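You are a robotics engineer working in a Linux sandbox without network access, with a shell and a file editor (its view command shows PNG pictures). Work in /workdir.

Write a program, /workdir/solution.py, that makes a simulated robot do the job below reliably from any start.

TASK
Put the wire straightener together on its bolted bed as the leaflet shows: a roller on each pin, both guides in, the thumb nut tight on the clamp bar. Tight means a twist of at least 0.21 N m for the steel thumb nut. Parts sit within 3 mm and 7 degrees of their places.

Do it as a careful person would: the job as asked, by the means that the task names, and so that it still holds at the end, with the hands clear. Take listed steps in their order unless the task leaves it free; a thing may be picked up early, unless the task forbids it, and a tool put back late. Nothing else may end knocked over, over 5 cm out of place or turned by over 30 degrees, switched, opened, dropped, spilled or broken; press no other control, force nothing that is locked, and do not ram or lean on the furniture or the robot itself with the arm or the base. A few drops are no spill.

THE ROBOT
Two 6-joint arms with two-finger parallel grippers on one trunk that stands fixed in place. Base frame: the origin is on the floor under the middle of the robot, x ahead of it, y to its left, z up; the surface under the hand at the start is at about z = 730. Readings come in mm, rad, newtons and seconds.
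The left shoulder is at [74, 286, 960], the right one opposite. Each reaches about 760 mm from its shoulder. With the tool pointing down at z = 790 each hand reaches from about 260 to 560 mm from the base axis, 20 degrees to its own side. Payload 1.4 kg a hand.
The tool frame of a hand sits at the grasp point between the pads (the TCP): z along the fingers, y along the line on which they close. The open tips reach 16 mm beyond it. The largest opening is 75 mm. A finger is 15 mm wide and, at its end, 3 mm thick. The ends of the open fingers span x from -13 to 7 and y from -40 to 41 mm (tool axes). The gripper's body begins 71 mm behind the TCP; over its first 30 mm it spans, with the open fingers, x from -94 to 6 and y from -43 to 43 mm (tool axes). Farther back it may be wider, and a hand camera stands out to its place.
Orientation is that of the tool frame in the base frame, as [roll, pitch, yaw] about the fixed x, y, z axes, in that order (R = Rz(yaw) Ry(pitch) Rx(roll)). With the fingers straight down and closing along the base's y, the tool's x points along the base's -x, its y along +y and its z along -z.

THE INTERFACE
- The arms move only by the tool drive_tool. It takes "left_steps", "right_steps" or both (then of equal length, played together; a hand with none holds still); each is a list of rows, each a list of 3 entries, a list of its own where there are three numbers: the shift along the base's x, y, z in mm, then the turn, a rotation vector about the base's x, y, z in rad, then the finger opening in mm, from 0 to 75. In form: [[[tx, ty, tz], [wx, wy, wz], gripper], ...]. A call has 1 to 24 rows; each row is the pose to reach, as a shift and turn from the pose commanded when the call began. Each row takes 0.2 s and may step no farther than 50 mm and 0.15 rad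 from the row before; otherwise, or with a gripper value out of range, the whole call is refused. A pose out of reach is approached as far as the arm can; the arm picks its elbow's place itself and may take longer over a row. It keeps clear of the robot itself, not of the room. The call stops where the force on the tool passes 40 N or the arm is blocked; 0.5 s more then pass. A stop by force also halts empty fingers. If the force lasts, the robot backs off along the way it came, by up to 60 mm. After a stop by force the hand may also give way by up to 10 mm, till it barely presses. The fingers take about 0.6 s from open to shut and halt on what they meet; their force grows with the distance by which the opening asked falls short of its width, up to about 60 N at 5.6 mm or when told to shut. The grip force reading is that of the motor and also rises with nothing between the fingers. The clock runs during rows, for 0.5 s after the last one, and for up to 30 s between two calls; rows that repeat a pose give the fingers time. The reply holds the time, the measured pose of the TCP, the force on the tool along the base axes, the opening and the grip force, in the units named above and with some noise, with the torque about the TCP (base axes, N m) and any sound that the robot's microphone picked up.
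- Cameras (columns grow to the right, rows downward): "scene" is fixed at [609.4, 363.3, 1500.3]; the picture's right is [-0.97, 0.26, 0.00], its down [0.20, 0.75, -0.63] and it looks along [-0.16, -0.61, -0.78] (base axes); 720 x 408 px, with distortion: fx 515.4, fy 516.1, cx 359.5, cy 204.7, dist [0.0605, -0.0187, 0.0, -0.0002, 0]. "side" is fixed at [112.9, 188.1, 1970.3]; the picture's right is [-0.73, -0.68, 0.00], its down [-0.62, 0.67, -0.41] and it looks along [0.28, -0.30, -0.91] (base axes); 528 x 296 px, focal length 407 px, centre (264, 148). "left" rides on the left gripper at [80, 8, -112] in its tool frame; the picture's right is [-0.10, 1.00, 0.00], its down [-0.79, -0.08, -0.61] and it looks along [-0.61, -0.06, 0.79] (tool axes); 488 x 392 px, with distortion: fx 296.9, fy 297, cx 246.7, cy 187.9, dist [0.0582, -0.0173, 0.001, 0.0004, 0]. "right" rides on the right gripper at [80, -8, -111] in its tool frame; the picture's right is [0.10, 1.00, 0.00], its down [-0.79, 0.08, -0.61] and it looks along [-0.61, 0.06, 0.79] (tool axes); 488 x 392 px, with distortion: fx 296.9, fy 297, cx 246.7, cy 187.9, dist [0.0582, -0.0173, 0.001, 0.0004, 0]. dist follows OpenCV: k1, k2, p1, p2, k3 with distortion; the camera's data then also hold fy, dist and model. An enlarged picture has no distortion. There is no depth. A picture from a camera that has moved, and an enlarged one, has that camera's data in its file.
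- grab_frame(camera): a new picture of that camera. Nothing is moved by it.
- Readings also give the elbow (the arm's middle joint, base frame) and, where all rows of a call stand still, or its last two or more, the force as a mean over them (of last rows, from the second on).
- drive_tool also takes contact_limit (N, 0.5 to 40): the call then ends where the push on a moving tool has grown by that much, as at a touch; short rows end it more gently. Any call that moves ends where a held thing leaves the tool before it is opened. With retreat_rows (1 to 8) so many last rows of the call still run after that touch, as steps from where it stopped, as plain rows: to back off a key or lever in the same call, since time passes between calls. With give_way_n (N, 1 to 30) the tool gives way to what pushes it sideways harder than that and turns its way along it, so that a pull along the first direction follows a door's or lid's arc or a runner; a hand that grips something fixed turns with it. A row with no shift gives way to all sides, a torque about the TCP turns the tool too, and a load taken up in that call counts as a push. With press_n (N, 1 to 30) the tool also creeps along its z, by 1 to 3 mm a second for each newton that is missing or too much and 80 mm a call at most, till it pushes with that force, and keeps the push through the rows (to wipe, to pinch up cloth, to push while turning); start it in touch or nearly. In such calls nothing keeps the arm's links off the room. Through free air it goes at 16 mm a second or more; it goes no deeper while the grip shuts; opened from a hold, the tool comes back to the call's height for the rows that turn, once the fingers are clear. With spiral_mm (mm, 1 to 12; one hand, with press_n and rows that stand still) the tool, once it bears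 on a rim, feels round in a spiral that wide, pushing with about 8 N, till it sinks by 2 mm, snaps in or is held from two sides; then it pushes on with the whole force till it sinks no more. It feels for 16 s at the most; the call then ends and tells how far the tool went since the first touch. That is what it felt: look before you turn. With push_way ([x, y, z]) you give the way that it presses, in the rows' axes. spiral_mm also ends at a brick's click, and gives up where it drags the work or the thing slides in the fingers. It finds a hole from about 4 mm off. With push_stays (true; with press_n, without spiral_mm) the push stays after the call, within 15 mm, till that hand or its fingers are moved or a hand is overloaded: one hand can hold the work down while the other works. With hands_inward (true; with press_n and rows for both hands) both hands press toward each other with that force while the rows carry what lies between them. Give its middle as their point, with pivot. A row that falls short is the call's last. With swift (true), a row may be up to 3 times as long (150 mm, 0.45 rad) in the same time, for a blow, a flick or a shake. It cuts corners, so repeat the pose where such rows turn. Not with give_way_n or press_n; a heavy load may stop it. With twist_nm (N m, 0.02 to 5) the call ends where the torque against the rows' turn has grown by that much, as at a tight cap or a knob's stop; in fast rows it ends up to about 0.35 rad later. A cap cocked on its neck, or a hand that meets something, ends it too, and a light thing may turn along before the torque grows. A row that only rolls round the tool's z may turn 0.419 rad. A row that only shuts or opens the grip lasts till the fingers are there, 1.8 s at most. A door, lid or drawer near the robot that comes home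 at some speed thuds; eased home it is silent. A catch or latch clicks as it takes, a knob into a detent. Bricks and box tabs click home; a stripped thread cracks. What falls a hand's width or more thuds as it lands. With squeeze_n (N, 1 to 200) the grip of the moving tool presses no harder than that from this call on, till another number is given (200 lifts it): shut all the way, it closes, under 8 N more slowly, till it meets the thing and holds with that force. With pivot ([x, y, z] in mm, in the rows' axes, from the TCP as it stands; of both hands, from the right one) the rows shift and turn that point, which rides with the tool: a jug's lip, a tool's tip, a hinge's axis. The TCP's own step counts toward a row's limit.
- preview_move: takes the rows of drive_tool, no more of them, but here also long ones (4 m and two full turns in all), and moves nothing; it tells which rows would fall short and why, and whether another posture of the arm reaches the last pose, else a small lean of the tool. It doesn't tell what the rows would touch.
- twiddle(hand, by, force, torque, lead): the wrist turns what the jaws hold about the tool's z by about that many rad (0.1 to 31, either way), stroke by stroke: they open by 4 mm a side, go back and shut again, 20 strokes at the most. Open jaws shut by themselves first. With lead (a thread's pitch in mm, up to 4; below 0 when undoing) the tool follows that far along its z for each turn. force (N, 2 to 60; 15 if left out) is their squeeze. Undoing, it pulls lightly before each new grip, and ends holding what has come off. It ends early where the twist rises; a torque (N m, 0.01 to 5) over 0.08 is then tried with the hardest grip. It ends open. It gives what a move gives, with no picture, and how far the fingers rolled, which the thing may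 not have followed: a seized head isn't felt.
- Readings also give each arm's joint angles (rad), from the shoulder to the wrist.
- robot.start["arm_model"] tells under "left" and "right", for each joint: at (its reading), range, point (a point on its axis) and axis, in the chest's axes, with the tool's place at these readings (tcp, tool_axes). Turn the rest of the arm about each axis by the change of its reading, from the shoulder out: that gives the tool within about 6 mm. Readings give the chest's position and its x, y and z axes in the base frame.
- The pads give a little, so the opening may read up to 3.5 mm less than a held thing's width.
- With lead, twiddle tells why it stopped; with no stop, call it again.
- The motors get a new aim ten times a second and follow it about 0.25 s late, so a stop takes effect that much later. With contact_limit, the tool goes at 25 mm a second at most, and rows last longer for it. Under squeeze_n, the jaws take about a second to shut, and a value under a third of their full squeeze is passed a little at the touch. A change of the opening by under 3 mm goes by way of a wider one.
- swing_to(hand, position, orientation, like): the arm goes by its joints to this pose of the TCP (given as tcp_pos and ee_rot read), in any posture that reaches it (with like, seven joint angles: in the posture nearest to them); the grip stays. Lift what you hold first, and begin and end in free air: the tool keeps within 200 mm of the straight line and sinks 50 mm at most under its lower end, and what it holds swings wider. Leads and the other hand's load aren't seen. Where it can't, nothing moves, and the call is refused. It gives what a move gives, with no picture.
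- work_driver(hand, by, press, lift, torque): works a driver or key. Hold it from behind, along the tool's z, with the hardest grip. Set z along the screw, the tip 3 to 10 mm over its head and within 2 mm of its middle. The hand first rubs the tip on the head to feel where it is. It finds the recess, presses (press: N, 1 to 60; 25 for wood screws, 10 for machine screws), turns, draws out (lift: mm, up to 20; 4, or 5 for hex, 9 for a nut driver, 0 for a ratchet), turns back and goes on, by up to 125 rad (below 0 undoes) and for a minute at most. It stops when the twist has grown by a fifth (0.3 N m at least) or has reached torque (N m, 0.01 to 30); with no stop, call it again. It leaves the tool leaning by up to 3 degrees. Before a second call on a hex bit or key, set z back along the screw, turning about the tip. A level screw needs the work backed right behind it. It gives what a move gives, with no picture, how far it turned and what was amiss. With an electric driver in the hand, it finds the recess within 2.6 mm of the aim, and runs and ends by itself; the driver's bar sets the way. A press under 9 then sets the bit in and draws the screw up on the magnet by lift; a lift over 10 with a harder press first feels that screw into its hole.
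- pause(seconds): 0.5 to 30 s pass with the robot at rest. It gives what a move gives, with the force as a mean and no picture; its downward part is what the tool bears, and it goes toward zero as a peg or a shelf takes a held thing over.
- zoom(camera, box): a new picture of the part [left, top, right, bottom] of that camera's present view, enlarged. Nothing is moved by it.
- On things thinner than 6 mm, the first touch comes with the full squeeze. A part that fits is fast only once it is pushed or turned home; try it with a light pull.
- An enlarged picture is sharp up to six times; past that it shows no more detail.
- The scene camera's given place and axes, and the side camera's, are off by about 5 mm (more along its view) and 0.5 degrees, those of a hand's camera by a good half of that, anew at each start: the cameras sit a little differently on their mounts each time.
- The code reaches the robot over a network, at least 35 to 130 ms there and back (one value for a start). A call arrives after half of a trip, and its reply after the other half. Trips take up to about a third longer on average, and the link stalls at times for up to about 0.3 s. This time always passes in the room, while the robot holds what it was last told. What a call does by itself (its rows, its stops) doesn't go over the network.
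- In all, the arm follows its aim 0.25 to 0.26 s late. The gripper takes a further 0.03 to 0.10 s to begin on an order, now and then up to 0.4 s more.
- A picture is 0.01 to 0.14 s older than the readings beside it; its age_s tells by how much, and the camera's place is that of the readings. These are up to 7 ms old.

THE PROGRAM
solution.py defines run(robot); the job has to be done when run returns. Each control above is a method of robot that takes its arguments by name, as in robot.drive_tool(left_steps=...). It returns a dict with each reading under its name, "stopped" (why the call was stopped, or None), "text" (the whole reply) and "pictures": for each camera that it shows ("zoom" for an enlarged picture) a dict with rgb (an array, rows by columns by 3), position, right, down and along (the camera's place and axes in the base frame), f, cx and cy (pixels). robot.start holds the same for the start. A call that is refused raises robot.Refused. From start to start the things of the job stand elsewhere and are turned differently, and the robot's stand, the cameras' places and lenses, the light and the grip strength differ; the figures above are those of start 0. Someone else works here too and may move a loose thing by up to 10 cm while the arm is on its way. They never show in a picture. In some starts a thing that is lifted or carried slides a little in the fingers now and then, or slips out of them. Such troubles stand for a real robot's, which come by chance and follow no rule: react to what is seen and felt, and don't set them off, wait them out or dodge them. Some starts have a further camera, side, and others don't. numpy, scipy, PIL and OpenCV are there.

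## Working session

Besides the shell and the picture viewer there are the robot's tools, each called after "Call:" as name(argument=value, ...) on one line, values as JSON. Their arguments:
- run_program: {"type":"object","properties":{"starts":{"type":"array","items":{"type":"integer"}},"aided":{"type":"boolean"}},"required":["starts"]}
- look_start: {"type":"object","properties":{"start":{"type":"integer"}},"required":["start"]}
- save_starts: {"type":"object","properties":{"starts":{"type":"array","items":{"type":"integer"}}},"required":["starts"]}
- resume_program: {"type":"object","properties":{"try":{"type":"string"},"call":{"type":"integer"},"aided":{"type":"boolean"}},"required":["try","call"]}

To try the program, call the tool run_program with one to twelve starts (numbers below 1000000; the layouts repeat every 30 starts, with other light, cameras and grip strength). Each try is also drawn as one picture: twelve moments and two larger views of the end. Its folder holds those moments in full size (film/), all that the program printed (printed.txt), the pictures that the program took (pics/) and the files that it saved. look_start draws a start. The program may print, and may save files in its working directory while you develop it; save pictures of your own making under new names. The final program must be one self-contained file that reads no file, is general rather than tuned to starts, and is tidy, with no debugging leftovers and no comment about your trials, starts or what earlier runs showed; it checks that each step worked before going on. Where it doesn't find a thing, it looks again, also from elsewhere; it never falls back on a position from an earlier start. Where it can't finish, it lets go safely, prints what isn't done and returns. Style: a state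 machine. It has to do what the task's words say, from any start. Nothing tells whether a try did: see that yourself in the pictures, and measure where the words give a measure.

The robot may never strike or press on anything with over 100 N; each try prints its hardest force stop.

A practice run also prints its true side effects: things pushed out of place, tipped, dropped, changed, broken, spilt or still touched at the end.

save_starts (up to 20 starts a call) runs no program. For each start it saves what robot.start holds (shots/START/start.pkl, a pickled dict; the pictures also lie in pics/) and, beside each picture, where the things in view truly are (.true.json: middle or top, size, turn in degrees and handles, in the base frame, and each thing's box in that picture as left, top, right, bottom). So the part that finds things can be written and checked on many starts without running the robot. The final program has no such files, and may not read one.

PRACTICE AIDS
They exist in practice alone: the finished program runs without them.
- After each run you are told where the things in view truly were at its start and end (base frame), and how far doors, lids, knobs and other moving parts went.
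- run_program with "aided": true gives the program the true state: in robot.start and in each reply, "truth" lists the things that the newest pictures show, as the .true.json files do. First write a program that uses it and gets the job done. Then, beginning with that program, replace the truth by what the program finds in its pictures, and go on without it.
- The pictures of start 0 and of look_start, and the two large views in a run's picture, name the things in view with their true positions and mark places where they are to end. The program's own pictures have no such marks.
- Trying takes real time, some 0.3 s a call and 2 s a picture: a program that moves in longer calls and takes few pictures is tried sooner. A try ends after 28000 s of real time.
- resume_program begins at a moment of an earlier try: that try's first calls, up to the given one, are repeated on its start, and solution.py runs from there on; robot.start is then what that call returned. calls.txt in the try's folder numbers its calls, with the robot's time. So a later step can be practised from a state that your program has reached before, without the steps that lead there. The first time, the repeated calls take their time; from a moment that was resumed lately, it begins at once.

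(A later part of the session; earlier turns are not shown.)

```bash
cd /workdir; cat src/p5*.py src/p6*.py
```

```text
# ---------------------------------------------------------------------------- the arms

FLIP = np.diag([-1.0, 1, -1, 1])        # the tool pointing down, its camera toward -x
REST = shift(215, 0, 60) @ FLIP         # where a hand waits, seen from its shoulder
SHOULDERS = {"left": (60, 300, 960), "right": (60, -300, 960)}
UPPER_ARM, FOREARM, WRIST, FLANGE = 264, (245, 60), 74, (44, 166.3)
LINKS = [(shift(0, 0, 0), Z), (shift(20, 0, 0), Y),
         (shift(0, 0, UPPER_ARM) @ about(Y, -np.pi / 2), Y),
         (shift(FOREARM[0], 0, FOREARM[1]) @ about(Y, -np.pi / 2), Y),
         (shift(0, 0, -WRIST), X), (shift(0, 0, 0), -Z)]
JOINT_RANGES = np.array([(-2.5, 2.5), (-1.53, 2.05), (0.3, 3.0), (-1.53, 1.53), (-1.53, 1.53),
                         (-2.05, 2.05)])
LONGEST_SPAN = 507                      # from the shoulder to the wrist
YAW_PLAY = 0.13 * DEG                   # the first joint's backlash, which no reading shows
FRICTION = np.array([0.08, 0.2, 0.18, 0.5, 0.38, 0.4]) * DEG   # how far each joint trails its aim


class Setback(Exception):
    """A step did not work out."""


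def joint_frames(joints):
    """The frames of the six joints and of the tool, seen from the shoulder."""
    frames = [np.eye(4)]
    for (link, axis), angle in zip(LINKS, np.moveaxis(joints, -1, 0)):
        frames.append(frames[-1] @ link @ about(axis, angle))
    return frames[1:] + [frames[-1] @ shift(-FLANGE[0], 0, -FLANGE[1]) @ FLIP]


def forward(joints):
    return joint_frames(joints)[-1]


def backward(tools):
    """Joint angles for tool poses seen from the shoulder, and the span that each takes."""
    wrist = (tools @ (-FLANGE[0], 0, -FLANGE[1], 1))[..., :3]
    yaw = np.arctan2(wrist[..., 1], wrist[..., 0])
    way = (about(Z, -yaw) @ tools)[..., :3, 2]
    pitch, side = np.arctan2(way[..., 0], -way[..., 2]), np.arcsin(np.clip(way[..., 1], -1, 1))
    rest = about(X, -side) @ about(Y, pitch) @ about(Z, -yaw) @ tools @ FLIP
    out = np.hypot(wrist[..., 0], wrist[..., 1]) - 20 - WRIST * np.sin(pitch)
    up = wrist[..., 2] + WRIST * np.cos(pitch)
    span, forearm = np.hypot(out, up), np.hypot(*FOREARM)
    bend = np.arccos(np.clip((span ** 2 - UPPER_ARM ** 2 - forearm ** 2) / (2 * UPPER_ARM * forearm),
                             -1, 1))
    rise = np.arctan2(up, out) + np.arctan2(forearm * np.sin(bend), UPPER_ARM + forearm * np.cos(bend))
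    elbow = bend + np.arctan2(FOREARM[1], FOREARM[0])
    roll = -np.arctan2(rest[..., 1, 0], rest[..., 0, 0])
    return np.stack([yaw, np.pi / 2 - rise, elbow, np.pi / 2 + rise - elbow - pitch, side, roll],
                    -1), span


def eased(count):
    """Shares of a way for so many rows, starting and ending softly."""
    return (1 - np.cos(np.arange(1, count + 1) / count * np.pi)) / 2


def rows_needed(twist, pace, turn=0.13):
    return max(1, int(np.ceil(1.57 * max(norm(twist[:3]) / pace, norm(twist[3:]) / turn))))


class Arm:
    """One arm: where its hand truly is, and how to get it to a pose in spite of soft joints."""

    def __init__(self, robot, side):
        self.robot, self.side = robot, side
        self.shoulder = shift(SHOULDERS[side])
        self.errors = np.zeros(18)      # joint zeros, the shoulder's place, the hand's place
        self.local = np.eye(4)          # what the last picture of the bed left unexplained
        self.sightings = []
        self.command = self.reading_in(robot.start)
        self.joints = backward(self.command)[0]
        self.slack = 0.0                # where the first joint stands in its backlash
        self.sag = np.zeros(6)          # how far each joint comes to rest short of its aim
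        self.sag_doubt = 9.0            # the variance of that, over that of a single stop
        self.opening = 75.0
        self.load = np.empty((0, 3))    # the corners of what it holds, in the tool frame
        self.parked = False
        self.reply = robot.start
        self.lens = View(robot.start["pictures"][side])
        self.read_mount = inv(shift(SHOULDERS[side]) @ self.command) @ self.lens.read_pose
        self.mount = self.read_mount

    # ---- where the hand is

    def reading_in(self, reply):
        rotation = Rotation.from_euler("xyz", reply[self.side + "_ee_rot"]).as_matrix()
        return pose_of(rotation, np.subtract(reply[self.side + "_tcp_pos"], SHOULDERS[self.side]))

    def note(self, reading):
        joints = backward(reading)[0]
        self.slack = np.clip(self.slack + joints[0] - self.joints[0], -YAW_PLAY, YAW_PLAY)
        self.joints = joints

    @property
    def links(self):
        return self.joints - np.eye(6)[0] * self.slack

    @property
    def gap(self):
        """The measured opening of the fingers."""
        return self.reply[self.side + "_opening"]

    def model(self, links, errors):
        return (self.shoulder @ motion(errors[6:12]) @ forward(links + errors[:6])
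                @ motion(errors[12:]))

    def tool_at(self, links):
        return self.local @ self.model(links, self.errors)

    @property
    def tool(self):
        return self.tool_at(self.links)

    def links_for(self, tools):
        origin = self.local @ self.shoulder @ motion(self.errors[6:12])
        joints, span = backward(inv(origin) @ tools @ inv(motion(self.errors[12:])))
        return joints - self.errors[:6], span

    def within_reach(self, tool):
        """The pose, drawn in toward the shoulder as far as it is out of reach."""
        for _ in range(3):
            inward = (self.shoulder[:3, 3] - tool[:3, 3]) * (1, 1, 0)
            tool = shift(inward / norm(inward) * max(0, self.links_for(tool)[1] - LONGEST_SPAN)) @ tool
        return tool

    def learn_place(self, tool, trust):
        """Takes in that the hand is truly at this pose, and fits the arm's errors anew."""
        near = [s for s in self.sightings if norm(s[0] - self.links) < 6 * DEG]
        self.sightings = [s for s in self.sightings if not any(s is n for n in near[1:])]
        self.sightings.append((self.links, tool, trust))
        links, tools, trusts = (np.array(column) for column in zip(*self.sightings))
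        doubt = np.r_[np.full(6, 3.5 * DEG), spread(8, 2, 0.1, 0.6), spread(1, 1, 0.4, 0.4)]

        def misses(errors):
            now = self.model(links, errors)
            turns = Rotation.from_matrix(now[:, :3, :3] @ tools[:, :3, :3].transpose(0, 2, 1))
            off = np.c_[now[:, :3, 3] - tools[:, :3, 3], turns.as_rotvec()] / spread(1, 1, 0.3, 0.3)
            return np.r_[(off * trusts[:, None]).ravel(), errors / doubt]

        self.errors = least_squares(misses, self.errors, x_scale=doubt, loss="soft_l1",
                                    f_scale=2, max_nfev=8).x
        self.local = tool @ inv(self.model(self.links, self.errors))

    # ---- its camera

    def picture(self, points=None, most=3):
        """A picture from the hand's camera; an enlarged one if points to be shown are given."""
        if points is None:
            view = View(self.robot.grab_frame(camera=self.side)["pictures"][self.side])
        else:
            self.lens.pose = self.tool @ self.mount
            box = self.lens.box_round(points, most)
            view = View(self.robot.zoom(camera=self.side, box=box)["pictures"]["zoom"])
        self.note(inv(shift(SHOULDERS[self.side])) @ view.read_pose @ inv(self.read_mount))
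        view.pose = self.tool @ self.mount
        return view

    def find_fingers(self, view):
        """Measures how the camera sits on the hand, by the outline of the open fingers."""
        view = view.seen_from(view.pose @ inv(self.read_mount))
        outline = finger_outline(self.gap)
        _, _, slide = best_slides(view, view.edge_maps(1.5), outline, [np.eye(4)], 22, 1)[0]
        start = shift(view.pose[:3, :2] @ slide / view.scale(np.zeros(3)))
        found = fit(view, outline, np.eye(4), spread(4, 4, 0.3, 0.3), (3, 2, 2, 1.4, 1), start)
        if found.support > 0.6:
            self.mount = inv(found.pose) @ self.read_mount
        return found.support > 0.6

    # ---- moving

    def send(self, aims, **options):
        """Drives through poses as the motors read them."""
        rows = []
        for aim in aims:
            last = rows[-1] if rows else self.command
            step = between(last, aim)
            count = int(max(norm(step[:3]) / 48, norm(step[3:]) / 0.145)) + 1
            rows += [motion(step * (i + 1) / count, last[:3, 3]) @ last for i in range(count)]
        for first in range(0, len(rows), 24):
            twists = [between(self.command, row) for row in rows[first:first + 24]]
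            steps = [[twist[:3].tolist(), twist[3:].tolist(), self.opening] for twist in twists]
            self.reply = self.robot.drive_tool(**{self.side + "_steps": steps}, **options)
            self.note(self.reading_in(self.reply))
            if self.reply["stopped"]:
                self.command = self.reading_in(self.reply)
                raise Setback(self.reply["stopped"])
            self.command = rows[first:first + 24][-1]

    def follow(self, tools, rest=2, free=True):
        """Takes the hand through poses, one to a row. Each joint is aimed as far ahead as its
        friction holds it back; in free air its sag is learnt from where it stops."""
        links = np.vstack([self.links, self.links_for(np.array(tools))[0]])
        rows = np.arange(1, len(links))
        heading = links[np.minimum(rows + 1, rows[-1])] - links[np.maximum(rows - 6, 0)]
        heading = np.clip(heading / (0.08 * DEG), -1, 1)
        aims = links[1:] + self.sag + heading * FRICTION
        aims[:, 0] += heading[:, 0] * YAW_PLAY + (1 - abs(heading[:, 0])) * self.slack
        aims = np.clip(aims, *JOINT_RANGES.T)
        self.send(forward(np.vstack([aims] + [aims[-1:]] * rest)))
        if free:
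            self.sag_doubt += 0.2 + abs(links[-1] - links[0]).max() / (15 * DEG)
            gain = self.sag_doubt / (self.sag_doubt + 1)
            self.sag += gain * np.clip(links[-1] - self.links, -0.03, 0.03)
            self.sag_doubt *= 1 - gain

    def glide(self, goal, pace=12, rest=2, free=True):
        """Goes straight to a pose, by at most pace mm a row."""
        start = self.tool
        twist = between(start, goal)
        tools = [motion(twist * share, start[:3, 3]) @ start
                 for share in eased(rows_needed(twist, pace))]
        self.follow([self.within_reach(tool) for tool in tools], rest, free)

    def trace(self, poses, pace=2.5, turn=0.06):
        """Goes slowly from pose to pose, in touch with the work."""
        tools = []
        for start, end in zip(poses, poses[1:]):
            twist = between(start, end)
            count = int(max(norm(twist[:3]) / pace, norm(twist[3:]) / turn, 1)) + 1
            tools += [motion(twist * (i + 1) / count, start[:3, 3]) @ start for i in range(count)]
        self.follow(tools, free=False)

    def clear(self, tool, room, extra=0):
        """The pose, moved up and away till the hand and its load are clear of everything."""
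        points = apply(tool, np.vstack([hand_points(self.opening), self.load]))
        up = max(0, CARRY_HEIGHT + extra - points[:, 2].min())
        aside = max(0, room.wall_y + 6 + extra - points[:, 1].min())
        ahead = max(0, 6 + extra - room.stand.distance(points + up * Z).min())
        return self.within_reach(shift(room.base[:3, 0] * ahead + (0, aside, up)) @ tool)

    def travel(self, goal, room, extra=0):
        """Swings over everything on the table to the nearest clear pose to a goal."""
        self.local, self.parked = np.eye(4), False
        ends = np.array([self.clear(self.tool, room), self.clear(goal, room, extra)])
        way = np.linspace(*self.links_for(ends)[0], 14)[1:-1]
        bulge = 14 * min(1, norm(between(*ends)[:3]) / 150)
        way = [self.clear(self.tool_at(links), room, extra + bulge * min(i + 1, 12 - i, 3) / 3)
               for i, links in enumerate(way)]
        path = [self.tool, ends[0], *way, ends[1]]
        twists = [between(*pair) for pair in zip(path, path[1:])]
        rows = np.cumsum([0] + [max(norm(t[:3]) / 42, norm(t[3:]) / 0.135, 1e-6) for t in twists])
        places = np.interp(eased(int(1.57 * rows[-1]) + 2) * rows[-1], rows, np.arange(len(path)))
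        legs = np.minimum(places.astype(int), len(twists) - 1)
        self.follow([motion(twists[leg] * (place - leg), path[leg][:3, 3]) @ path[leg]
                     for leg, place in zip(legs, places)])

    def sparing_yaw(self, goal, point):
        """The goal, leant about a point so that the first joint need not turn by a hair."""
        change = self.links_for(goal)[0][0] - self.links[0]
        if abs(change) > 0.3 * DEG:
            return goal
        wrist = apply(goal, (-FLANGE[0], 0, -FLANGE[1]))
        outward = (wrist - self.shoulder[:3, 3]) * (1, 1, 0)
        return motion(np.r_[0, 0, 0, outward * change / (wrist - point)[2]], point) @ goal

    def settle(self, goal, point, tolerance, pace=12, tries=3):
        """Goes to a pose and corrects until a point that rides with the hand is in its place."""
        for _ in range(tries):
            aim = self.sparing_yaw(goal, point)
            self.glide(aim, pace)
            if norm(twist_of(self.tool @ inv(aim), point)[:3] * (1, 1, 0.6)) < tolerance:
                break

    def set_fingers(self, opening, **options):
        self.opening = float(np.clip(opening, 0, 75))
        self.sag_doubt += 1
        self.send([self.command] * 2, **options)


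# ---------------------------------------------------------------------------- planning

CARRY_HEIGHT = 70                       # nothing on the table or the bed stands taller
PINCH = np.array([2, 0, 10.5])          # where the pads take a thing, in the tool frame
FINGERTIP = np.array([(FINGER_FRONT, 0, 16), (-4.4, 0, 16), (-27.6, 0, -12.45)])
FINGER_SKIN = np.minimum(np.vstack([solid.skin(step) for solid, step in zip(FINGER, (5, 9, 14, 22))]),
                         (99, 99, FINGERTIP[0, 2]))
BODY_SKIN = np.vstack([solid.skin(22) for solid in HAND_BODY]
                      + [solid.skin(11) for solid in CAMERA_BODY])
PICK_ROOM, RELEASE_ROOM = 8, 6          # how much wider than a thing the fingers open round it
TILTS = np.arange(-45, 56, 5) * DEG


def hand_points(opening):
    finger = FINGER_SKIN + (0, opening / 2, 0)
    return np.vstack([finger, finger * (1, -1, 1), BODY_SKIN])


def facing(azimuth, tilt):
    """The hand with its fingers leaning by tilt toward an azimuth, closing level."""
    return about(Z, azimuth) @ about(Y, -np.asarray(tilt)) @ FLIP


@dataclass
class Room:
    """What stands round the table."""
    near_edge: float
    right_edge: float
    base: np.ndarray

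    def __post_init__(self):
        self.wall_y = self.right_edge - 8
        wall = cuboid((-900, 900), (self.wall_y - 300, self.wall_y), (-100, 900))
        self.stand = cuboid((-300, 165), (-600, 600), (0, 870)).moved(self.base)
        self.solids = [wall, self.stand]

    def on_table(self, points, rim=0):
        return (points[..., 0] > self.near_edge + rim) & (points[..., 1] > self.right_edge + rim)


def crowding(tools, opening, solids):
    """A cost for how near the hand comes to solids at each pose; infinite where it meets one."""
    points = hand_points(opening)
    margins = 0.3 + 0.045 * np.maximum(0, norm(points[:, ::2] - PINCH[::2], axis=1) - 12)
    placed = np.einsum("nij,pj->npi", tools[:, :3, :3], points) + tools[:, None, :3, 3]
    over_table = (placed[..., 2] - margins).min(1, where=points[:, 2] < -20, initial=99)
    cost = np.where((over_table < 0) | (placed[..., 2].min(1) < 0), np.inf, np.exp(-over_table / 3))
    for solid in solids:
        low, high = solid.corners.min(0) - 16, solid.corners.max(0) + 16
        if not len(tools) or (tools[:, :3, 3].min(0) - high).max() > 220 \
                or (low - tools[:, :3, 3].max(0)).max() > 220:
            continue
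        poses, close = np.nonzero(placed[..., 2] < high[2])
        near = placed[poses, close]
        inside = ((near > low) & (near < high)).all(1)
        clear = np.full(len(tools), 99.0)
        np.minimum.at(clear, poses[inside], solid.distance(near[inside]) - margins[close[inside]])
        cost += np.where(clear < 0, np.inf, 1.5 * np.exp(-np.maximum(clear, 0) / 3))
    return cost


def strain(arm, tools):
    """A cost for how awkward each pose is for an arm; infinite where it is out of reach."""
    links, span = arm.links_for(tools)
    room = np.minimum(links - JOINT_RANGES[:, 0], JOINT_RANGES[:, 1] - links).min(-1)
    tilt = np.arctan2(-tools[..., 2, 0], -tools[..., 2, 2])
    cost = (np.maximum(0, span - 480) / 22) ** 2 + np.exp(-np.maximum(room, 0) / (5 * DEG)) * 2 \
        + ((tilt - 12 * DEG) / (28 * DEG)) ** 2 + 0.3 * links[..., 5] ** 2 + links[..., 4] ** 2
    return np.where((span > LONGEST_SPAN) | (room < 2.5 * DEG) | (tools[..., 2, 2] > -0.45),
                    np.inf, cost)


def effort(arm, tools, opening, solids, lift=0):
    """The cost of working at each pose, from which the hand has to rise by lift."""
    cost = np.maximum(strain(arm, tools), strain(arm, shift(0, 0, lift) @ tools))
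    able = np.isfinite(cost)
    if able.any():
        _, first, same = np.unique(tools[able].round(3) + 0.0, axis=0, return_index=True,
                                   return_inverse=True)
        cost[able] += crowding(tools[able][first], opening, solids)[same.ravel()]
    return cost


def grips(thing, rough=False):
    """The ways to take a thing as it lies: a width, tool poses, and a cost for each pose.
    Rough ways meet a standing guide askew, which does for taking it to a better place."""
    kind, pose, corners = thing.kind, thing.pose, thing.corners
    if kind.turns == 0 and abs(pose[2, 2]) > 0.9:
        ways = [(np.arange(0, 360, 10) * DEG, 0)]
    else:
        skews = (0, -15, 15, -30, 30, 45) if rough and kind is GUIDE and upright(pose) else (0,)
        ways = [(np.arctan2(axis[1], axis[0]) + (skew + np.array([-90, 90])) * DEG, abs(skew) / 6)
                for width, axis in zip(kind.size, pose[:3, :3].T) if width < 60 and abs(axis[2]) < 0.4
                for skew in skews]
    for azimuths, cost in ways:
        length, width, _ = np.ptp(corners @ about(Z, azimuths[0])[:3, :3], axis=0)
        offsets = [0, -8, 8, -16, 16] if length > 60 else [0, -6, 6, -12, 12] if length > 34 else [0]
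        azimuth, tilt, offset = np.array(list(itertools.product(azimuths, TILTS, offsets))).T
        tools = facing(azimuth, tilt)
        ahead = about(Z, azimuth)[:, :2, 0] * offset[:, None]
        tools[:, :2, 3] = thing.at[:2] + ahead - tools[:, :2, :3] @ PINCH
        low, high = corners[:, 2].min(), corners[:, 2].max()
        bite = kind.bite if abs(pose[2, 2]) > 0.9 else (high - low) / 2 + 4
        tools[:, 2, 3] = max(high - bite, 1.5) - (tools[:, 2, :3] @ FINGERTIP.T).min(1)
        yield width, tools, cost + (offset / 16) ** 2


def equivalents(kind, pose):
    """All poses in which a thing looks and works the same as in this one."""
    turns = pose @ about(Z, np.arange(0, 360, 360 / (kind.turns or 36)) * DEG)
    return np.vstack([turns, turns @ about(X, np.pi)]) if kind in (PIN, ROLLER) else turns


@dataclass
class Plan:
    """An arm, how it holds a thing, and the pose to bring the thing to."""
    cost: float = np.inf
    arm: object = None
    width: float = 0
    grip: np.ndarray = None     # the tool's pose in the thing's frame
    goal: np.ndarray = None
    thing: Thing = None
    seat: object = None


@dataclass
class Choice:
    """Grips of one width that an arm has on a thing: tool poses in its frame, and their costs."""
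    arm: object
    width: float
    grips: np.ndarray
    costs: np.ndarray


def pick_choices(arms, thing, solids, rough=False):
    """The grips that the arms can make on a thing where it lies."""
    choices = []
    for arm, (width, tools, costs) in itertools.product(arms, list(grips(thing, rough))):
        costs = costs + effort(arm, tools, width + PICK_ROOM, solids, 18 if thing.kind is PIN else 0)
        able = np.isfinite(costs)
        if able.any():
            choices.append(Choice(arm, width, inv(thing.pose) @ tools[able], costs[able]))
    return choices


def placing_costs(choice, seat, solids):
    """The poses that a part may take in a seat, and the cost of each with each grip."""
    goals = equivalents(seat.kind, seat.at_depth(seat.depth))
    tools = (goals[:, None] @ choice.grips).reshape(-1, 4, 4)
    costs = effort(choice.arm, tools, choice.width + RELEASE_ROOM, solids, seat.depth + 4)
    return goals, choice.costs + costs.reshape(len(goals), -1)


def best_plan(choices, thing, seat, solids):
    """The cheapest of these grips for also putting the thing in a seat."""
    best = Plan()
    for choice in choices:
        goals, costs = placing_costs(choice, seat, solids)
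        goal, grip = np.unravel_index(costs.argmin(), costs.shape)
        if costs.min() < best.cost:
            best = Plan(costs.min(), choice.arm, choice.width, choice.grips[grip], goals[goal],
                        thing, seat)
    return best


def least_strain(choices, rest, poses):
    """For each pose of a part on the table, about the least cost of working on it there."""
    least = np.full(len(poses), np.inf)
    for choice in choices:
        costs = np.where((rest @ choice.grips)[:, 2, 2] < -0.45, choice.costs, np.inf)
        able = np.isfinite(costs)
        if able.any():
            costs[able] += crowding(rest @ choice.grips[able], choice.width + PICK_ROOM, [])
        for i in np.argsort(costs)[:min(10, np.isfinite(costs).sum())]:
            least = np.minimum(least, costs[i] + strain(choice.arm, poses @ choice.grips[i]))
    return least


def stopover_plan(choices, arms, thing, seat, solids, room):
    """The best way to set a part down, with one of these grips, on a free place of the table
    from which it can go on to its seat."""
    kind = thing.kind
    spots = grid((-230, 100), (-300, 271), 30).reshape(-1, 3)
    free = np.min([solid.distance(spots + 4 * Z) for solid in solids], 0) - norm(kind.size) / 2
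    able = (free > 10) & room.on_table(spots, 70)
    places = np.array([shift(spot) @ about(Z, np.arange(0, 360, 15) * DEG) for spot in spots[able]])
    alike = equivalents(kind, np.eye(4))[::1 if kind.turns else 36]
    inward = [Choice(c.arm, c.width, (alike[:, None] @ c.grips).reshape(-1, 4, 4),
                     np.tile(c.costs, len(alike))) for c in choices]
    stops = []
    for rest in kind.rests:
        onward = [Choice(arm, width, inv(rest) @ tools, costs)
                  for arm in arms for width, tools, costs in grips(Thing(kind, rest))]
        for choice in onward:
            choice.costs = placing_costs(choice, seat, solids)[1].min(0)
        poses = (places @ rest).reshape(-1, 4, 4)
        costs = least_strain(inward, rest, poses) + np.minimum(least_strain(onward, rest, poses), 40)
        costs = costs.reshape(len(places), -1) + 3 * np.exp(-free[able, None] / 20)
        stops += [(row.min(), place[row.argmin()] @ rest) for row, place in zip(costs, places)]
    best = Plan()
    for cost, pose in sorted(stops, key=lambda stop: stop[0])[:8]:
        plan = best_plan(choices, thing, Seat(kind, pose, 0, 0), solids)
        onward = best_plan(pick_choices(arms, Thing(kind, pose), solids), thing, seat, solids)
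        plan.cost += min(onward.cost, 40)
        best = min(best, plan, key=lambda plan: plan.cost)
    return best


@dataclass(eq=False)
class Seat:
    """A part's place on the bed, or a stopover on the table."""
    kind: Kind
    pose: np.ndarray
    rim: float                  # the height at which the part's underside first meets it
    depth: float                # how far the hand takes the part in before it lets go
    host: object = None         # the seat of the part that this one goes into or onto
    thing: Thing = None         # the part that sits here

    @property
    def mouth(self):
        """The middle of the rim, wherever the host truly sits."""
        mouth = np.r_[self.pose[:2, 3], self.rim]
        if self.host:
            mouth[:2] = apply(self.host.thing.pose @ inv(self.host.pose), mouth)[:2]
        return mouth

    @property
    def place(self):
        """The pose in which the part is to end."""
        return pose_of(self.pose[:3, :3], np.r_[self.mouth[:2], self.pose[2, 3]])

    def at_depth(self, depth):
        """The pose of a part that has gone in so far."""
        half = abs(self.pose[2, :3]) @ self.kind.size / 2
        return pose_of(self.pose[:3, :3], self.mouth + (half - depth) * Z)


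def leaflet_seats():
    """The places of all parts, in the leaflet's order; far ones come before near ones."""
    block = Seat(BLOCK, shift(2.85, 0, 18) @ about(Z, -90 * DEG), RAIL_TOP, 8)
    pins = [Seat(PIN, block.pose @ shift(hole, 13), RAIL_TOP, 14, block) for hole in BLOCK_HOLES]
    pins += [Seat(PIN, shift(hole, 31), RAIL_TOP, 14) for hole in RAIL_HOLES]
    return [block,
            Seat(BAR, shift(STUD, 32) @ about(Z, 90 * DEG), STUD_TOP, 24),
            Seat(NUT, shift(STUD, 45.5), STUD_TOP, 2),
            *pins,
            *[Seat(ROLLER, shift(pin.pose[:2, 3], 33), PIN_TOP, 12, pin) for pin in pins],
            *[Seat(GUIDE, shift(place, 28) @ about(Z, 90 * DEG), RAIL_TOP, 14) for place in SOCKETS]]


class Search:
    """Where to aim next at a seat's mouth, given where the tries that missed it came down."""
    OFFSETS = grid((-3.5, 3.6), (-3.5, 3.6), 0.25)[..., :2].reshape(-1, 2)

    def __init__(self, play):
        self.play = play                # how far off a part may come down and still go in
        self.odds = (1 + (self.OFFSETS ** 2).sum(1) / 2.5) ** -3
        self.drift = np.zeros(2)        # how far from its aim the hand tends to come down
        self.misses = 0

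    def chances(self, landings, blur):
        apart = norm((landings[:, None] - self.OFFSETS) / self.play, axis=-1)
        return 1 / (1 + np.exp((apart - 1) / blur))

    @property
    def aim(self):
        return self.OFFSETS[(self.chances(self.OFFSETS, 0.4) @ self.odds).argmax()] - self.drift

    def missed(self, landing):
        self.drift = self.drift + np.clip(0.5 * (landing - self.aim - self.drift), -1, 1)
        self.odds = self.odds * (1 - 0.92 * self.chances(landing[None], 0.2)[0])
        self.misses += 1
```

```bash
cd /workdir; sed -n 1,400p src/p7*.py
```

```text
# ---------------------------------------------------------------------------- the job

CALIBRATION_VIEWS = [(0, 30, 0, 200), (35, 25, 0, 150), (-35, 25, 0, 150), (0, 12, 18, 130),
                     (0, 48, -15, 150)]     # azimuth, tilt, side tilt (degrees) and distance
SEARCH_SPOTS = [(x, y, 0) for x in (-190, 30) for y in (-320, -110, 90, 280)]
MOST_SETBACKS = 8                           # for one part
MOST_MISSES = 12                            # of a seat's mouth, with one grip
THREAD_PITCH, NUT_OPENING = 1.25, 41
NUT_TWIST = 0.45                            # N m beyond the twist of the running nut


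class State(enum.Enum):
    LOCATE = enum.auto()
    SURVEY = enum.auto()
    SEARCH = enum.auto()
    CHOOSE = enum.auto()
    APPROACH = enum.auto()
    GRASP = enum.auto()
    CARRY = enum.auto()
    SET_DOWN = enum.auto()
    INSERT = enum.auto()
    LOWER = enum.auto()
    LOWER_BLOCK = enum.auto()
    LOWER_BAR = enum.auto()
    THREAD = enum.auto()
    RELEASE = enum.auto()
    CHECK = enum.auto()
    SHOVE = enum.auto()
    TIGHTEN = enum.auto()
    INSPECT = enum.auto()
    RECOVER = enum.auto()
    FINISH = enum.auto()
    DONE = enum.auto()


class Job:
    """The state machine. Each state is a method of the same name that gives the next state, or
    raises a Setback, which leads to RECOVER."""

    def __init__(self, robot):
        self.robot = robot
        self.arms = [Arm(robot, side) for side in SHOULDERS]
        self.room = None
        self.scene = None
        self.seats = leaflet_seats()
        self.loose = []                 # the things that stand on the table or in the rack
        self.fallen = set()             # the kinds of which one may have fallen over
        self.plan = Plan()
        self.hold = np.eye(4)           # the held thing's pose in the tool frame
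        self.probe = None
        self.tight = False
        self.setbacks = collections.Counter()

    def work(self):
        state = State.LOCATE
        while state is not State.DONE:
            state = self.step(state)

    def step(self, state):
        try:
            return getattr(self, state.name.lower())()
        except (Setback, self.robot.Refused) as setback:
            print(f"Setback in {state.name}: {setback}")
            self.setbacks[self.next_seat] += 1
            return State.DONE if state is State.FINISH else State.RECOVER

    # ---- what is where

    @property
    def next_seat(self):
        return next((seat for seat in self.seats
                     if not seat.thing or seat.kind is NUT and not self.tight), None)

    @property
    def things(self):
        return self.loose + [seat.thing for seat in self.seats if seat.thing]

    def solids(self, without=None):
        return [solid for thing in self.things if thing is not without for solid in thing.solids()]

    def obstacles(self, without=None):
        return BED.solids + self.room.solids + self.solids(without)

    def scene_view(self, box=None):
        if box is None:
            view = View(self.robot.grab_frame(camera="scene")["pictures"]["scene"])
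        else:
            view = View(self.robot.zoom(camera="scene", box=box)["pictures"]["zoom"])
        view.pose = self.scene.pose @ inv(self.scene.read_pose) @ view.read_pose
        view.table = table_colour(view, self.things)
        return view

    def hand_view(self, arm, points=None):
        view = arm.picture(points)
        view.screens = [solid.moved(arm.tool) for solid in hand_solids(arm.gap)[:-2]]
        view.table = table_colour(view, self.things)
        return view

    def hand_by_bed(self, arm, wide=False):
        """Looks at the bed. Gives the view from where the hand truly is, and the bed's fit."""
        view = self.hand_view(arm)
        held = self.plan.thing.kind.shape.placed(arm.tool @ self.hold) if len(arm.load) else []
        view.screens += held
        screened, believed = view.behind(self.solids()), view.pose
        found = Fit(np.eye(4)) if wide else find_camera(screened, spread(3, 3, 1, 1))
        if found.support < 0.55:
            screened.pose = believed
            found = find_camera(screened, spread(15, 15, 4, 4), wide=True)
        view.pose = screened.pose
        view.screens = [solid.moved(view.pose @ inv(believed)) for solid in view.screens]
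        return view, found

    def sight_bed(self, arm, wide=False):
        """Corrects the arm's place by the bed, if that shows. Gives the view."""
        view, found = self.hand_by_bed(arm, wide)
        if found.support > 0.5:
            arm.learn_place(view.pose @ inv(arm.mount), min(1, 0.5 / found.doubt[:3].max()))
        return view

    def sight_thing(self, arm, thing, radius):
        """Finds a thing near its known place with the hand's camera, and corrects that."""
        kind, first = thing.kind, radius > 6
        points = np.vstack([thing.corners + way * (radius + 6) for way in (X, -X, Y, -Y)])
        view = self.hand_view(arm, points).behind(BED.solids + self.solids(thing))
        level, lying = abs(thing.pose[2, :3]).max() > 0.999, abs(thing.pose[2, 2]) < 0.9
        turns = np.arange(0, 360, 6) if kind is GUIDE or lying else np.arange(-8, 9, 4)
        turns = turns if first and (kind.turns or lying) else [0]
        poses = [motion(np.r_[0, 0, 0, Z * turn * DEG], thing.at) @ thing.pose for turn in turns]
        seen = locate(view, kind, poses, radius, spread(4, 2, 0.5 if level else 3, 8), 6)
        if seen.score < 0.35:
            raise Setback(f"the {kind.name} is not where it was")
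        thing.pose = min(equivalents(kind, seen.pose), key=lambda pose: norm(between(thing.pose, pose)[3:]))

    def sight_hold(self, arm):
        """Measures how the held thing sits in the fingers, in which it may have slid."""
        kind, centre = self.plan.thing.kind, self.hold[:3, 3]
        if not self.holding(arm):
            raise Setback(f"the {kind.name} slipped out")
        points = apply(arm.tool @ self.hold, kind.corners * 1.15 + 3 * np.sign(kind.corners))
        view = self.hand_view(arm, points).seen_from(arm.tool)
        coarse = view.excerpt(centre, norm(kind.size) / 2 + 12, 1.6)
        poses = [motion(np.r_[0, 0, 0, Y * turn * DEG], PINCH) @ self.hold for turn in range(-35, 36, 5)]
        if kind is GUIDE:
            poses += list(self.hold @ about(Z, np.arange(-45, 46, 6) * DEG))
        guesses = [shift(view.pose[:3, :2] @ slide / coarse.scale(centre) * (1, 0, 1)) @ pose
                   for _, pose, slide in best_slides(coarse, coarse.edge_maps(1.2), kind.shape, poses, 16, 3)]
        widths = (*np.geomspace(max(2, view.scale(centre) * 1.4), 1.4, 4), 1, 0.7)
        doubt = np.r_[2, 0.5, 2, np.array([1, 4, 3]) * DEG]
        fits = [fit(view, kind.shape, guess, doubt, widths, pivot=PINCH) for guess in (self.hold, *guesses)]
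        found = max(fits, key=lambda found: found.support + 0.05 * (found is fits[0]))
        if found.support > 0.42:
            self.hold = found.pose
            arm.load = apply(self.hold, kind.corners)

    def sight_host(self, view, seat):
        """Measures where the part truly sits that another is to go into or onto."""
        host = seat.host.thing
        doubt = spread(0.3, 0.2, 1.2, 1) if host.kind is PIN else spread(0.7, 0.2, 0.2, 1)
        found = fit(view.behind(BED.solids + self.solids(host)), host.kind.shape, seat.host.place, doubt)
        if found.support > 0.5 and found.shown > 0.3:
            host.pose = found.pose

    def sight_depth(self, arm):
        """How deep the held part truly is in its seat, and how far its lower end is off the middle.
        The readings can't tell, as the hand bends under load."""
        seat = self.plan.seat
        view, found = self.hand_by_bed(arm)
        pose = view.pose @ inv(arm.mount) @ self.hold
        end = apply(pose, (0, 0, -seat.kind.size[2] / 2 * np.sign(pose[2, 2])))
        return seat.rim - end[2] if found.support > 0.5 else 0, (end - seat.mouth)[:2]

    def sight_seat(self, view, seat):
        """The fit of a part in its seat, or else somewhere above it."""
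        place, kind = seat.place, seat.kind
        view = view.behind(BED.solids + self.solids(seat.thing))
        guesses = [shift(0, 0, up) @ place for up in np.arange(0, seat.at_depth(-2)[2, 3] - place[2, 3], 4)]
        if kind is BLOCK:
            guesses += [shift(0, 2 * side, 4) @ place @ about(Y, 5 * DEG * side) for side in (-1, 1)]
        widths = (*np.geomspace(max(2, view.scale(place[:3, 3])), 1.4, 3), 1, 0.7)
        fits = [fit(view, kind.shape, guess, spread(1.2, 1.5, 2, 2), widths) for guess in guesses]
        return max(fits, key=lambda found: found.support + 0.03 * (found is fits[0]))

    # ---- the arms

    def park(self, arm):
        """Takes an arm to where it is out of the other's way and hides the least of the table."""
        def shade(tool):
            joints = [frame[:3, 3] for frame in joint_frames(arm.links_for(tool)[0])]
            points = apply(arm.shoulder, np.linspace(joints[:-1], joints[1:], 6).reshape(-1, 3))
            points = np.vstack([points, apply(tool, BODY_SKIN[::8])])
            eye = self.scene.eye
            shadow = eye + (points - eye) * eye[2] / (eye[2] - points[:, 2:])
            beyond = (abs(shadow[:, :2] - (-50, -75)) - (250, 350)).max(1)
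            return ramp(beyond, 90, -30).sum()

        outward = 1 if arm.side == "left" else -1
        places = [arm.shoulder @ about(Z, outward * azimuth * DEG) @ REST for azimuth in range(-10, 51, 10)]
        places = [tool for i, tool in enumerate(places) if i == 0 or tool[1, 3] > self.room.wall_y + 120]
        if not arm.parked:
            arm.opening = 75.0
            arm.travel(min(places[len(places) > 1:], key=shade), self.room)
            arm.parked = True

    def take_turn(self, arm):
        """Clears the other arm away, and calibrates this one if it has not worked yet."""
        for other in self.arms:
            if other is not arm:
                self.park(other)
        if len(arm.sightings) < 3:
            toward = np.arctan2(*-arm.shoulder[1::-1, 3])
            for azimuth, tilt, side, distance in CALIBRATION_VIEWS:
                turn = about(Z, toward) @ about(X, side * DEG) @ facing(azimuth * DEG, tilt * DEG)
                arm.travel(turn @ shift(30, 0, -distance), self.room, 40)
                self.sight_bed(arm, wide=True)
        if len(arm.sightings) < 3:
            raise Setback(f"the {arm.side} hand does not see the bed")

    def holding(self, arm):
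        return arm.opening == 0 and min(self.plan.thing.kind.size) - 4 < arm.gap < self.plan.width + 2.5

    def let_go(self, arm, opening, rise):
        """Opens the fingers and takes them straight up, clear of everything."""
        arm.load = np.empty((0, 3))
        arm.set_fingers(opening)
        start = arm.tool
        arm.glide(shift(0, 0, rise) @ start, 8, 0)
        arm.glide(arm.clear(shift(0, 0, rise) @ start, self.room), 20)

    def goal_tool(self, depth, aside=(0, 0)):
        """The tool's pose that has the held part so deep in its seat."""
        position = self.plan.seat.at_depth(depth)[:3, 3] + np.r_[aside, 0]
        return pose_of(self.plan.goal[:3, :3], position) @ inv(self.hold)

    def eased_aside(self, arm):
        """How far off the seat's middle the hand has to stay so as not to bear on its sides."""
        mouth = self.plan.seat.mouth
        return np.clip(twist_of(arm.tool @ inv(self.goal_tool(4)), mouth)[:2], -2, 2)

    def replan(self, seat):
        """Plans anew for the part in the hand: to a seat if that can be done, else to the table."""
        arm, thing, solids = self.plan.arm, self.plan.thing, self.obstacles()
        choices = [Choice(arm, arm.gap + 1, inv(self.hold)[None], np.zeros(1))]
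        plan = best_plan(choices, thing, seat, solids) if seat else Plan()
        if not plan.arm:
            plan = stopover_plan(choices, self.arms, thing, self.next_seat, solids, self.room)
        if not plan.arm:
            back = Seat(thing.kind, thing.pose, thing.corners[:, 2].min(), 0)
            plan = Plan(0, arm, arm.gap + 1, inv(self.hold), thing.pose, thing, back)
        self.plan = plan
        return State.CARRY

    def hold_changed(self):
        change = between(self.hold, inv(self.plan.grip))
        return norm(change[:3]) > 5 or norm(change[3:]) > 5 * DEG

    # ---- the states: finding and choosing

    def locate(self):
        """Finds the bed with the scene camera, and with it the frame that all places are kept in."""
        if self.setbacks:
            for arm in self.arms:
                arm.send([REST] * 3)
        scene = View(self.robot.grab_frame(camera="scene")["pictures"]["scene"])
        bed = find_bed(scene).pose
        box = scene.box_round(apply(bed, BED.solids[0].corners * 1.2))
        found = fit(View(self.robot.zoom(camera="scene", box=box)["pictures"]["zoom"]),
                    BED, bed, spread(10, 8, 0.5, 3))
        if found.support < 0.42:
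            raise Setback("the bed is not in sight")
        scene.pose = inv(found.pose) @ scene.read_pose
        scene.table = table_colour(scene)
        base = inv(shift(found.pose[:2, 3], TABLE_HEIGHT) @ about(Z, yaw_of(found.pose)))
        self.scene, self.room = scene, Room(*table_edges(scene), base)
        for arm in self.arms:
            arm.find_fingers(arm.lens)
            arm.shoulder = base @ arm.shoulder
        return State.SURVEY

    def survey(self):
        """Finds all loose things with the scene camera."""
        for arm in self.arms:
            self.park(arm)
        self.loose = []
        self.scene = self.scene_view()
        for kind in (RACK, BLOCK, REEL):
            self.note_finds([self.scene], [kind])
        for rack in [thing for thing in self.loose if thing.kind is RACK]:
            corners = apply(rack.pose, RACK.shape.solids[0].corners * (1.5, 1.2, 1))
            view = self.scene_view(self.scene.box_round(np.vstack([corners, corners + 50 * Z])))
            rack.pose = fit(view, RACK.shape, rack.pose, spread(3, 0.7, 0.2, 3)).pose
            fits = [fit(view.behind(rack.solids()), PIN.shape, rack.pose @ shift(hole, 20),
                        spread(1.5, 0.7, 0.5, 1)) for hole in RACK_HOLES]
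            self.loose += [Thing(PIN, found.pose, found.support) for found in fits if found.support > 0.45]
        boxes = tile_boxes(self.scene, grid((-310, 230), (-450, 330), 20).reshape(-1, 3))
        tiles = [self.scene_view(box) for box in boxes]
        self.note_finds(tiles, [BLOCK, BAR, NUT, ROLLER, GUIDE])
        self.note_finds(tiles, self.fallen & {PIN})
        return State.CHOOSE

    def note_finds(self, views, kinds):
        """Adds what these views show of the kinds that are not all accounted for."""
        known = self.things
        missing = [kind for kind in kinds if sum(thing.kind is kind for thing in known) < kind.count]
        self.loose += sift([thing for view, kind in itertools.product(views, missing)
                            for thing in detect(view, kind, known, self.room, kind in self.fallen)], known)

    def search(self):
        """Looks over the table with the hands' cameras for a part that the scene camera misses."""
        kind = self.next_seat.kind
        last = self.plan.thing.at * (1, 1, 0) if self.plan.thing else np.zeros(3)
        for spot in sorted([last, *SEARCH_SPOTS], key=lambda spot: norm(spot - last)):
            arm = min(self.arms, key=lambda arm: norm(arm.shoulder[:3, 3] - spot))
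            self.take_turn(arm)
            arm.opening = 75.0
            toward = np.arctan2(*(spot - arm.shoulder[:3, 3])[1::-1])
            arm.travel(shift(spot) @ facing(toward, 0) @ shift(50, 0, -110), self.room)
            self.note_finds([self.hand_view(arm)], [kind])
            if any(thing.kind is kind for thing in self.loose):
                return State.CHOOSE
        raise Setback(f"no {kind.name} is to be seen")

    def choose(self):
        """Picks a part for the next seat, an arm and a grip; or a stopover on the table."""
        seat = self.next_seat
        if seat is None or seat.thing:
            return State.TIGHTEN if seat else State.INSPECT
        things = [thing for thing in self.loose if thing.kind is seat.kind]
        if not things:
            if seat.kind in self.fallen:
                return State.SEARCH
            self.fallen.add(seat.kind)
            return State.SURVEY
        plans = [best_plan(pick_choices([arm], thing, self.obstacles(thing)), thing, seat, self.obstacles(thing))
                 for thing in things for arm in self.arms]
        if not any(plan.arm for plan in plans):
            self.setbacks[seat] += 1
            plans = [stopover_plan(pick_choices(self.arms, thing, self.obstacles(thing), rough=True),
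                                   self.arms, thing, seat, self.obstacles(thing), self.room)
                     for thing in things]
        if not any(plan.arm for plan in plans) or self.setbacks[seat] > MOST_SETBACKS:
            raise Setback(f"no {seat.kind.name} can be brought to its place")
        self.plan = min(plans, key=lambda plan: plan.cost + 0.7 * (plan.arm is not self.plan.arm))
        return State.APPROACH

    # ---- the states: taking a part

    def approach(self):
        """Brings the hand over the part and finds the part with the hand's camera."""
        arm, thing = self.plan.arm, self.plan.thing
        self.take_turn(arm)
        arm.opening = self.plan.width + PICK_ROOM
        arm.travel(thing.pose @ self.plan.grip, self.room)
        before = thing.pose
        self.sight_thing(arm, thing, 14)
        change = between(before, thing.pose)
        if norm(change[:2]) > 8 or norm(change[3:]) > 12 * DEG:
            self.setbacks[self.next_seat] += 0.3
            thing.pose = shift(0, 0, -change[2]) @ thing.pose
            return State.CHOOSE
        return State.GRASP

    def grasp(self):
        """Looks again from just above the part, takes it and lifts it."""
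        arm, thing, grip = self.plan.arm, self.plan.thing, self.plan.grip
        bite = thing.corners[:, 2].max() - apply(thing.pose @ grip, FINGERTIP)[:, 2].min()
        arm.glide(shift(0, 0, bite + 6) @ thing.pose @ grip, 20)
        self.sight_thing(arm, thing, 5)
        tool = thing.pose @ grip
        arm.settle(shift(0, 0, bite + 2) @ tool, apply(tool, PINCH), 1.8)
        arm.settle(tool, apply(tool, PINCH), 1.3, 8, 2)
        self.hold = inv(arm.tool) @ thing.pose
        self.hold = shift(0, -self.hold[1, 3], 0) @ self.hold
        arm.set_fingers(0, squeeze_n=60)
        if not self.holding(arm):
            raise Setback(f"the fingers missed the {thing.kind.name}")
        self.loose.remove(thing)
        arm.load = apply(self.hold, thing.kind.corners)
        if thing.kind is PIN:
            arm.glide(shift(0, 0, 18) @ tool, 5, 0, False)
        arm.glide(arm.clear(tool, self.room), 20, 0)
        return State.CARRY

    def carry(self):
        """Takes the part over its seat or its stopover."""
        arm, seat = self.plan.arm, self.plan.seat
        if not self.holding(arm):
            raise Setback(f"the {seat.kind.name} slipped out")
        if seat.kind is NUT and seat in self.seats:
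            self.plan.goal = self.plan.goal @ about(Z, self.sweep(arm, self.plan.goal, self.plan.grip)[1])
        arm.travel(self.goal_tool(0), self.room)
        if seat not in self.seats:
            return State.SET_DOWN
        self.sight_bed(arm)
        self.probe = Search((0.7, 6) if seat.kind is BLOCK else (1.2, 1.2))
        return State.INSERT

    def set_down(self):
        """Sets the part down on the table, to take it again with another grip."""
```

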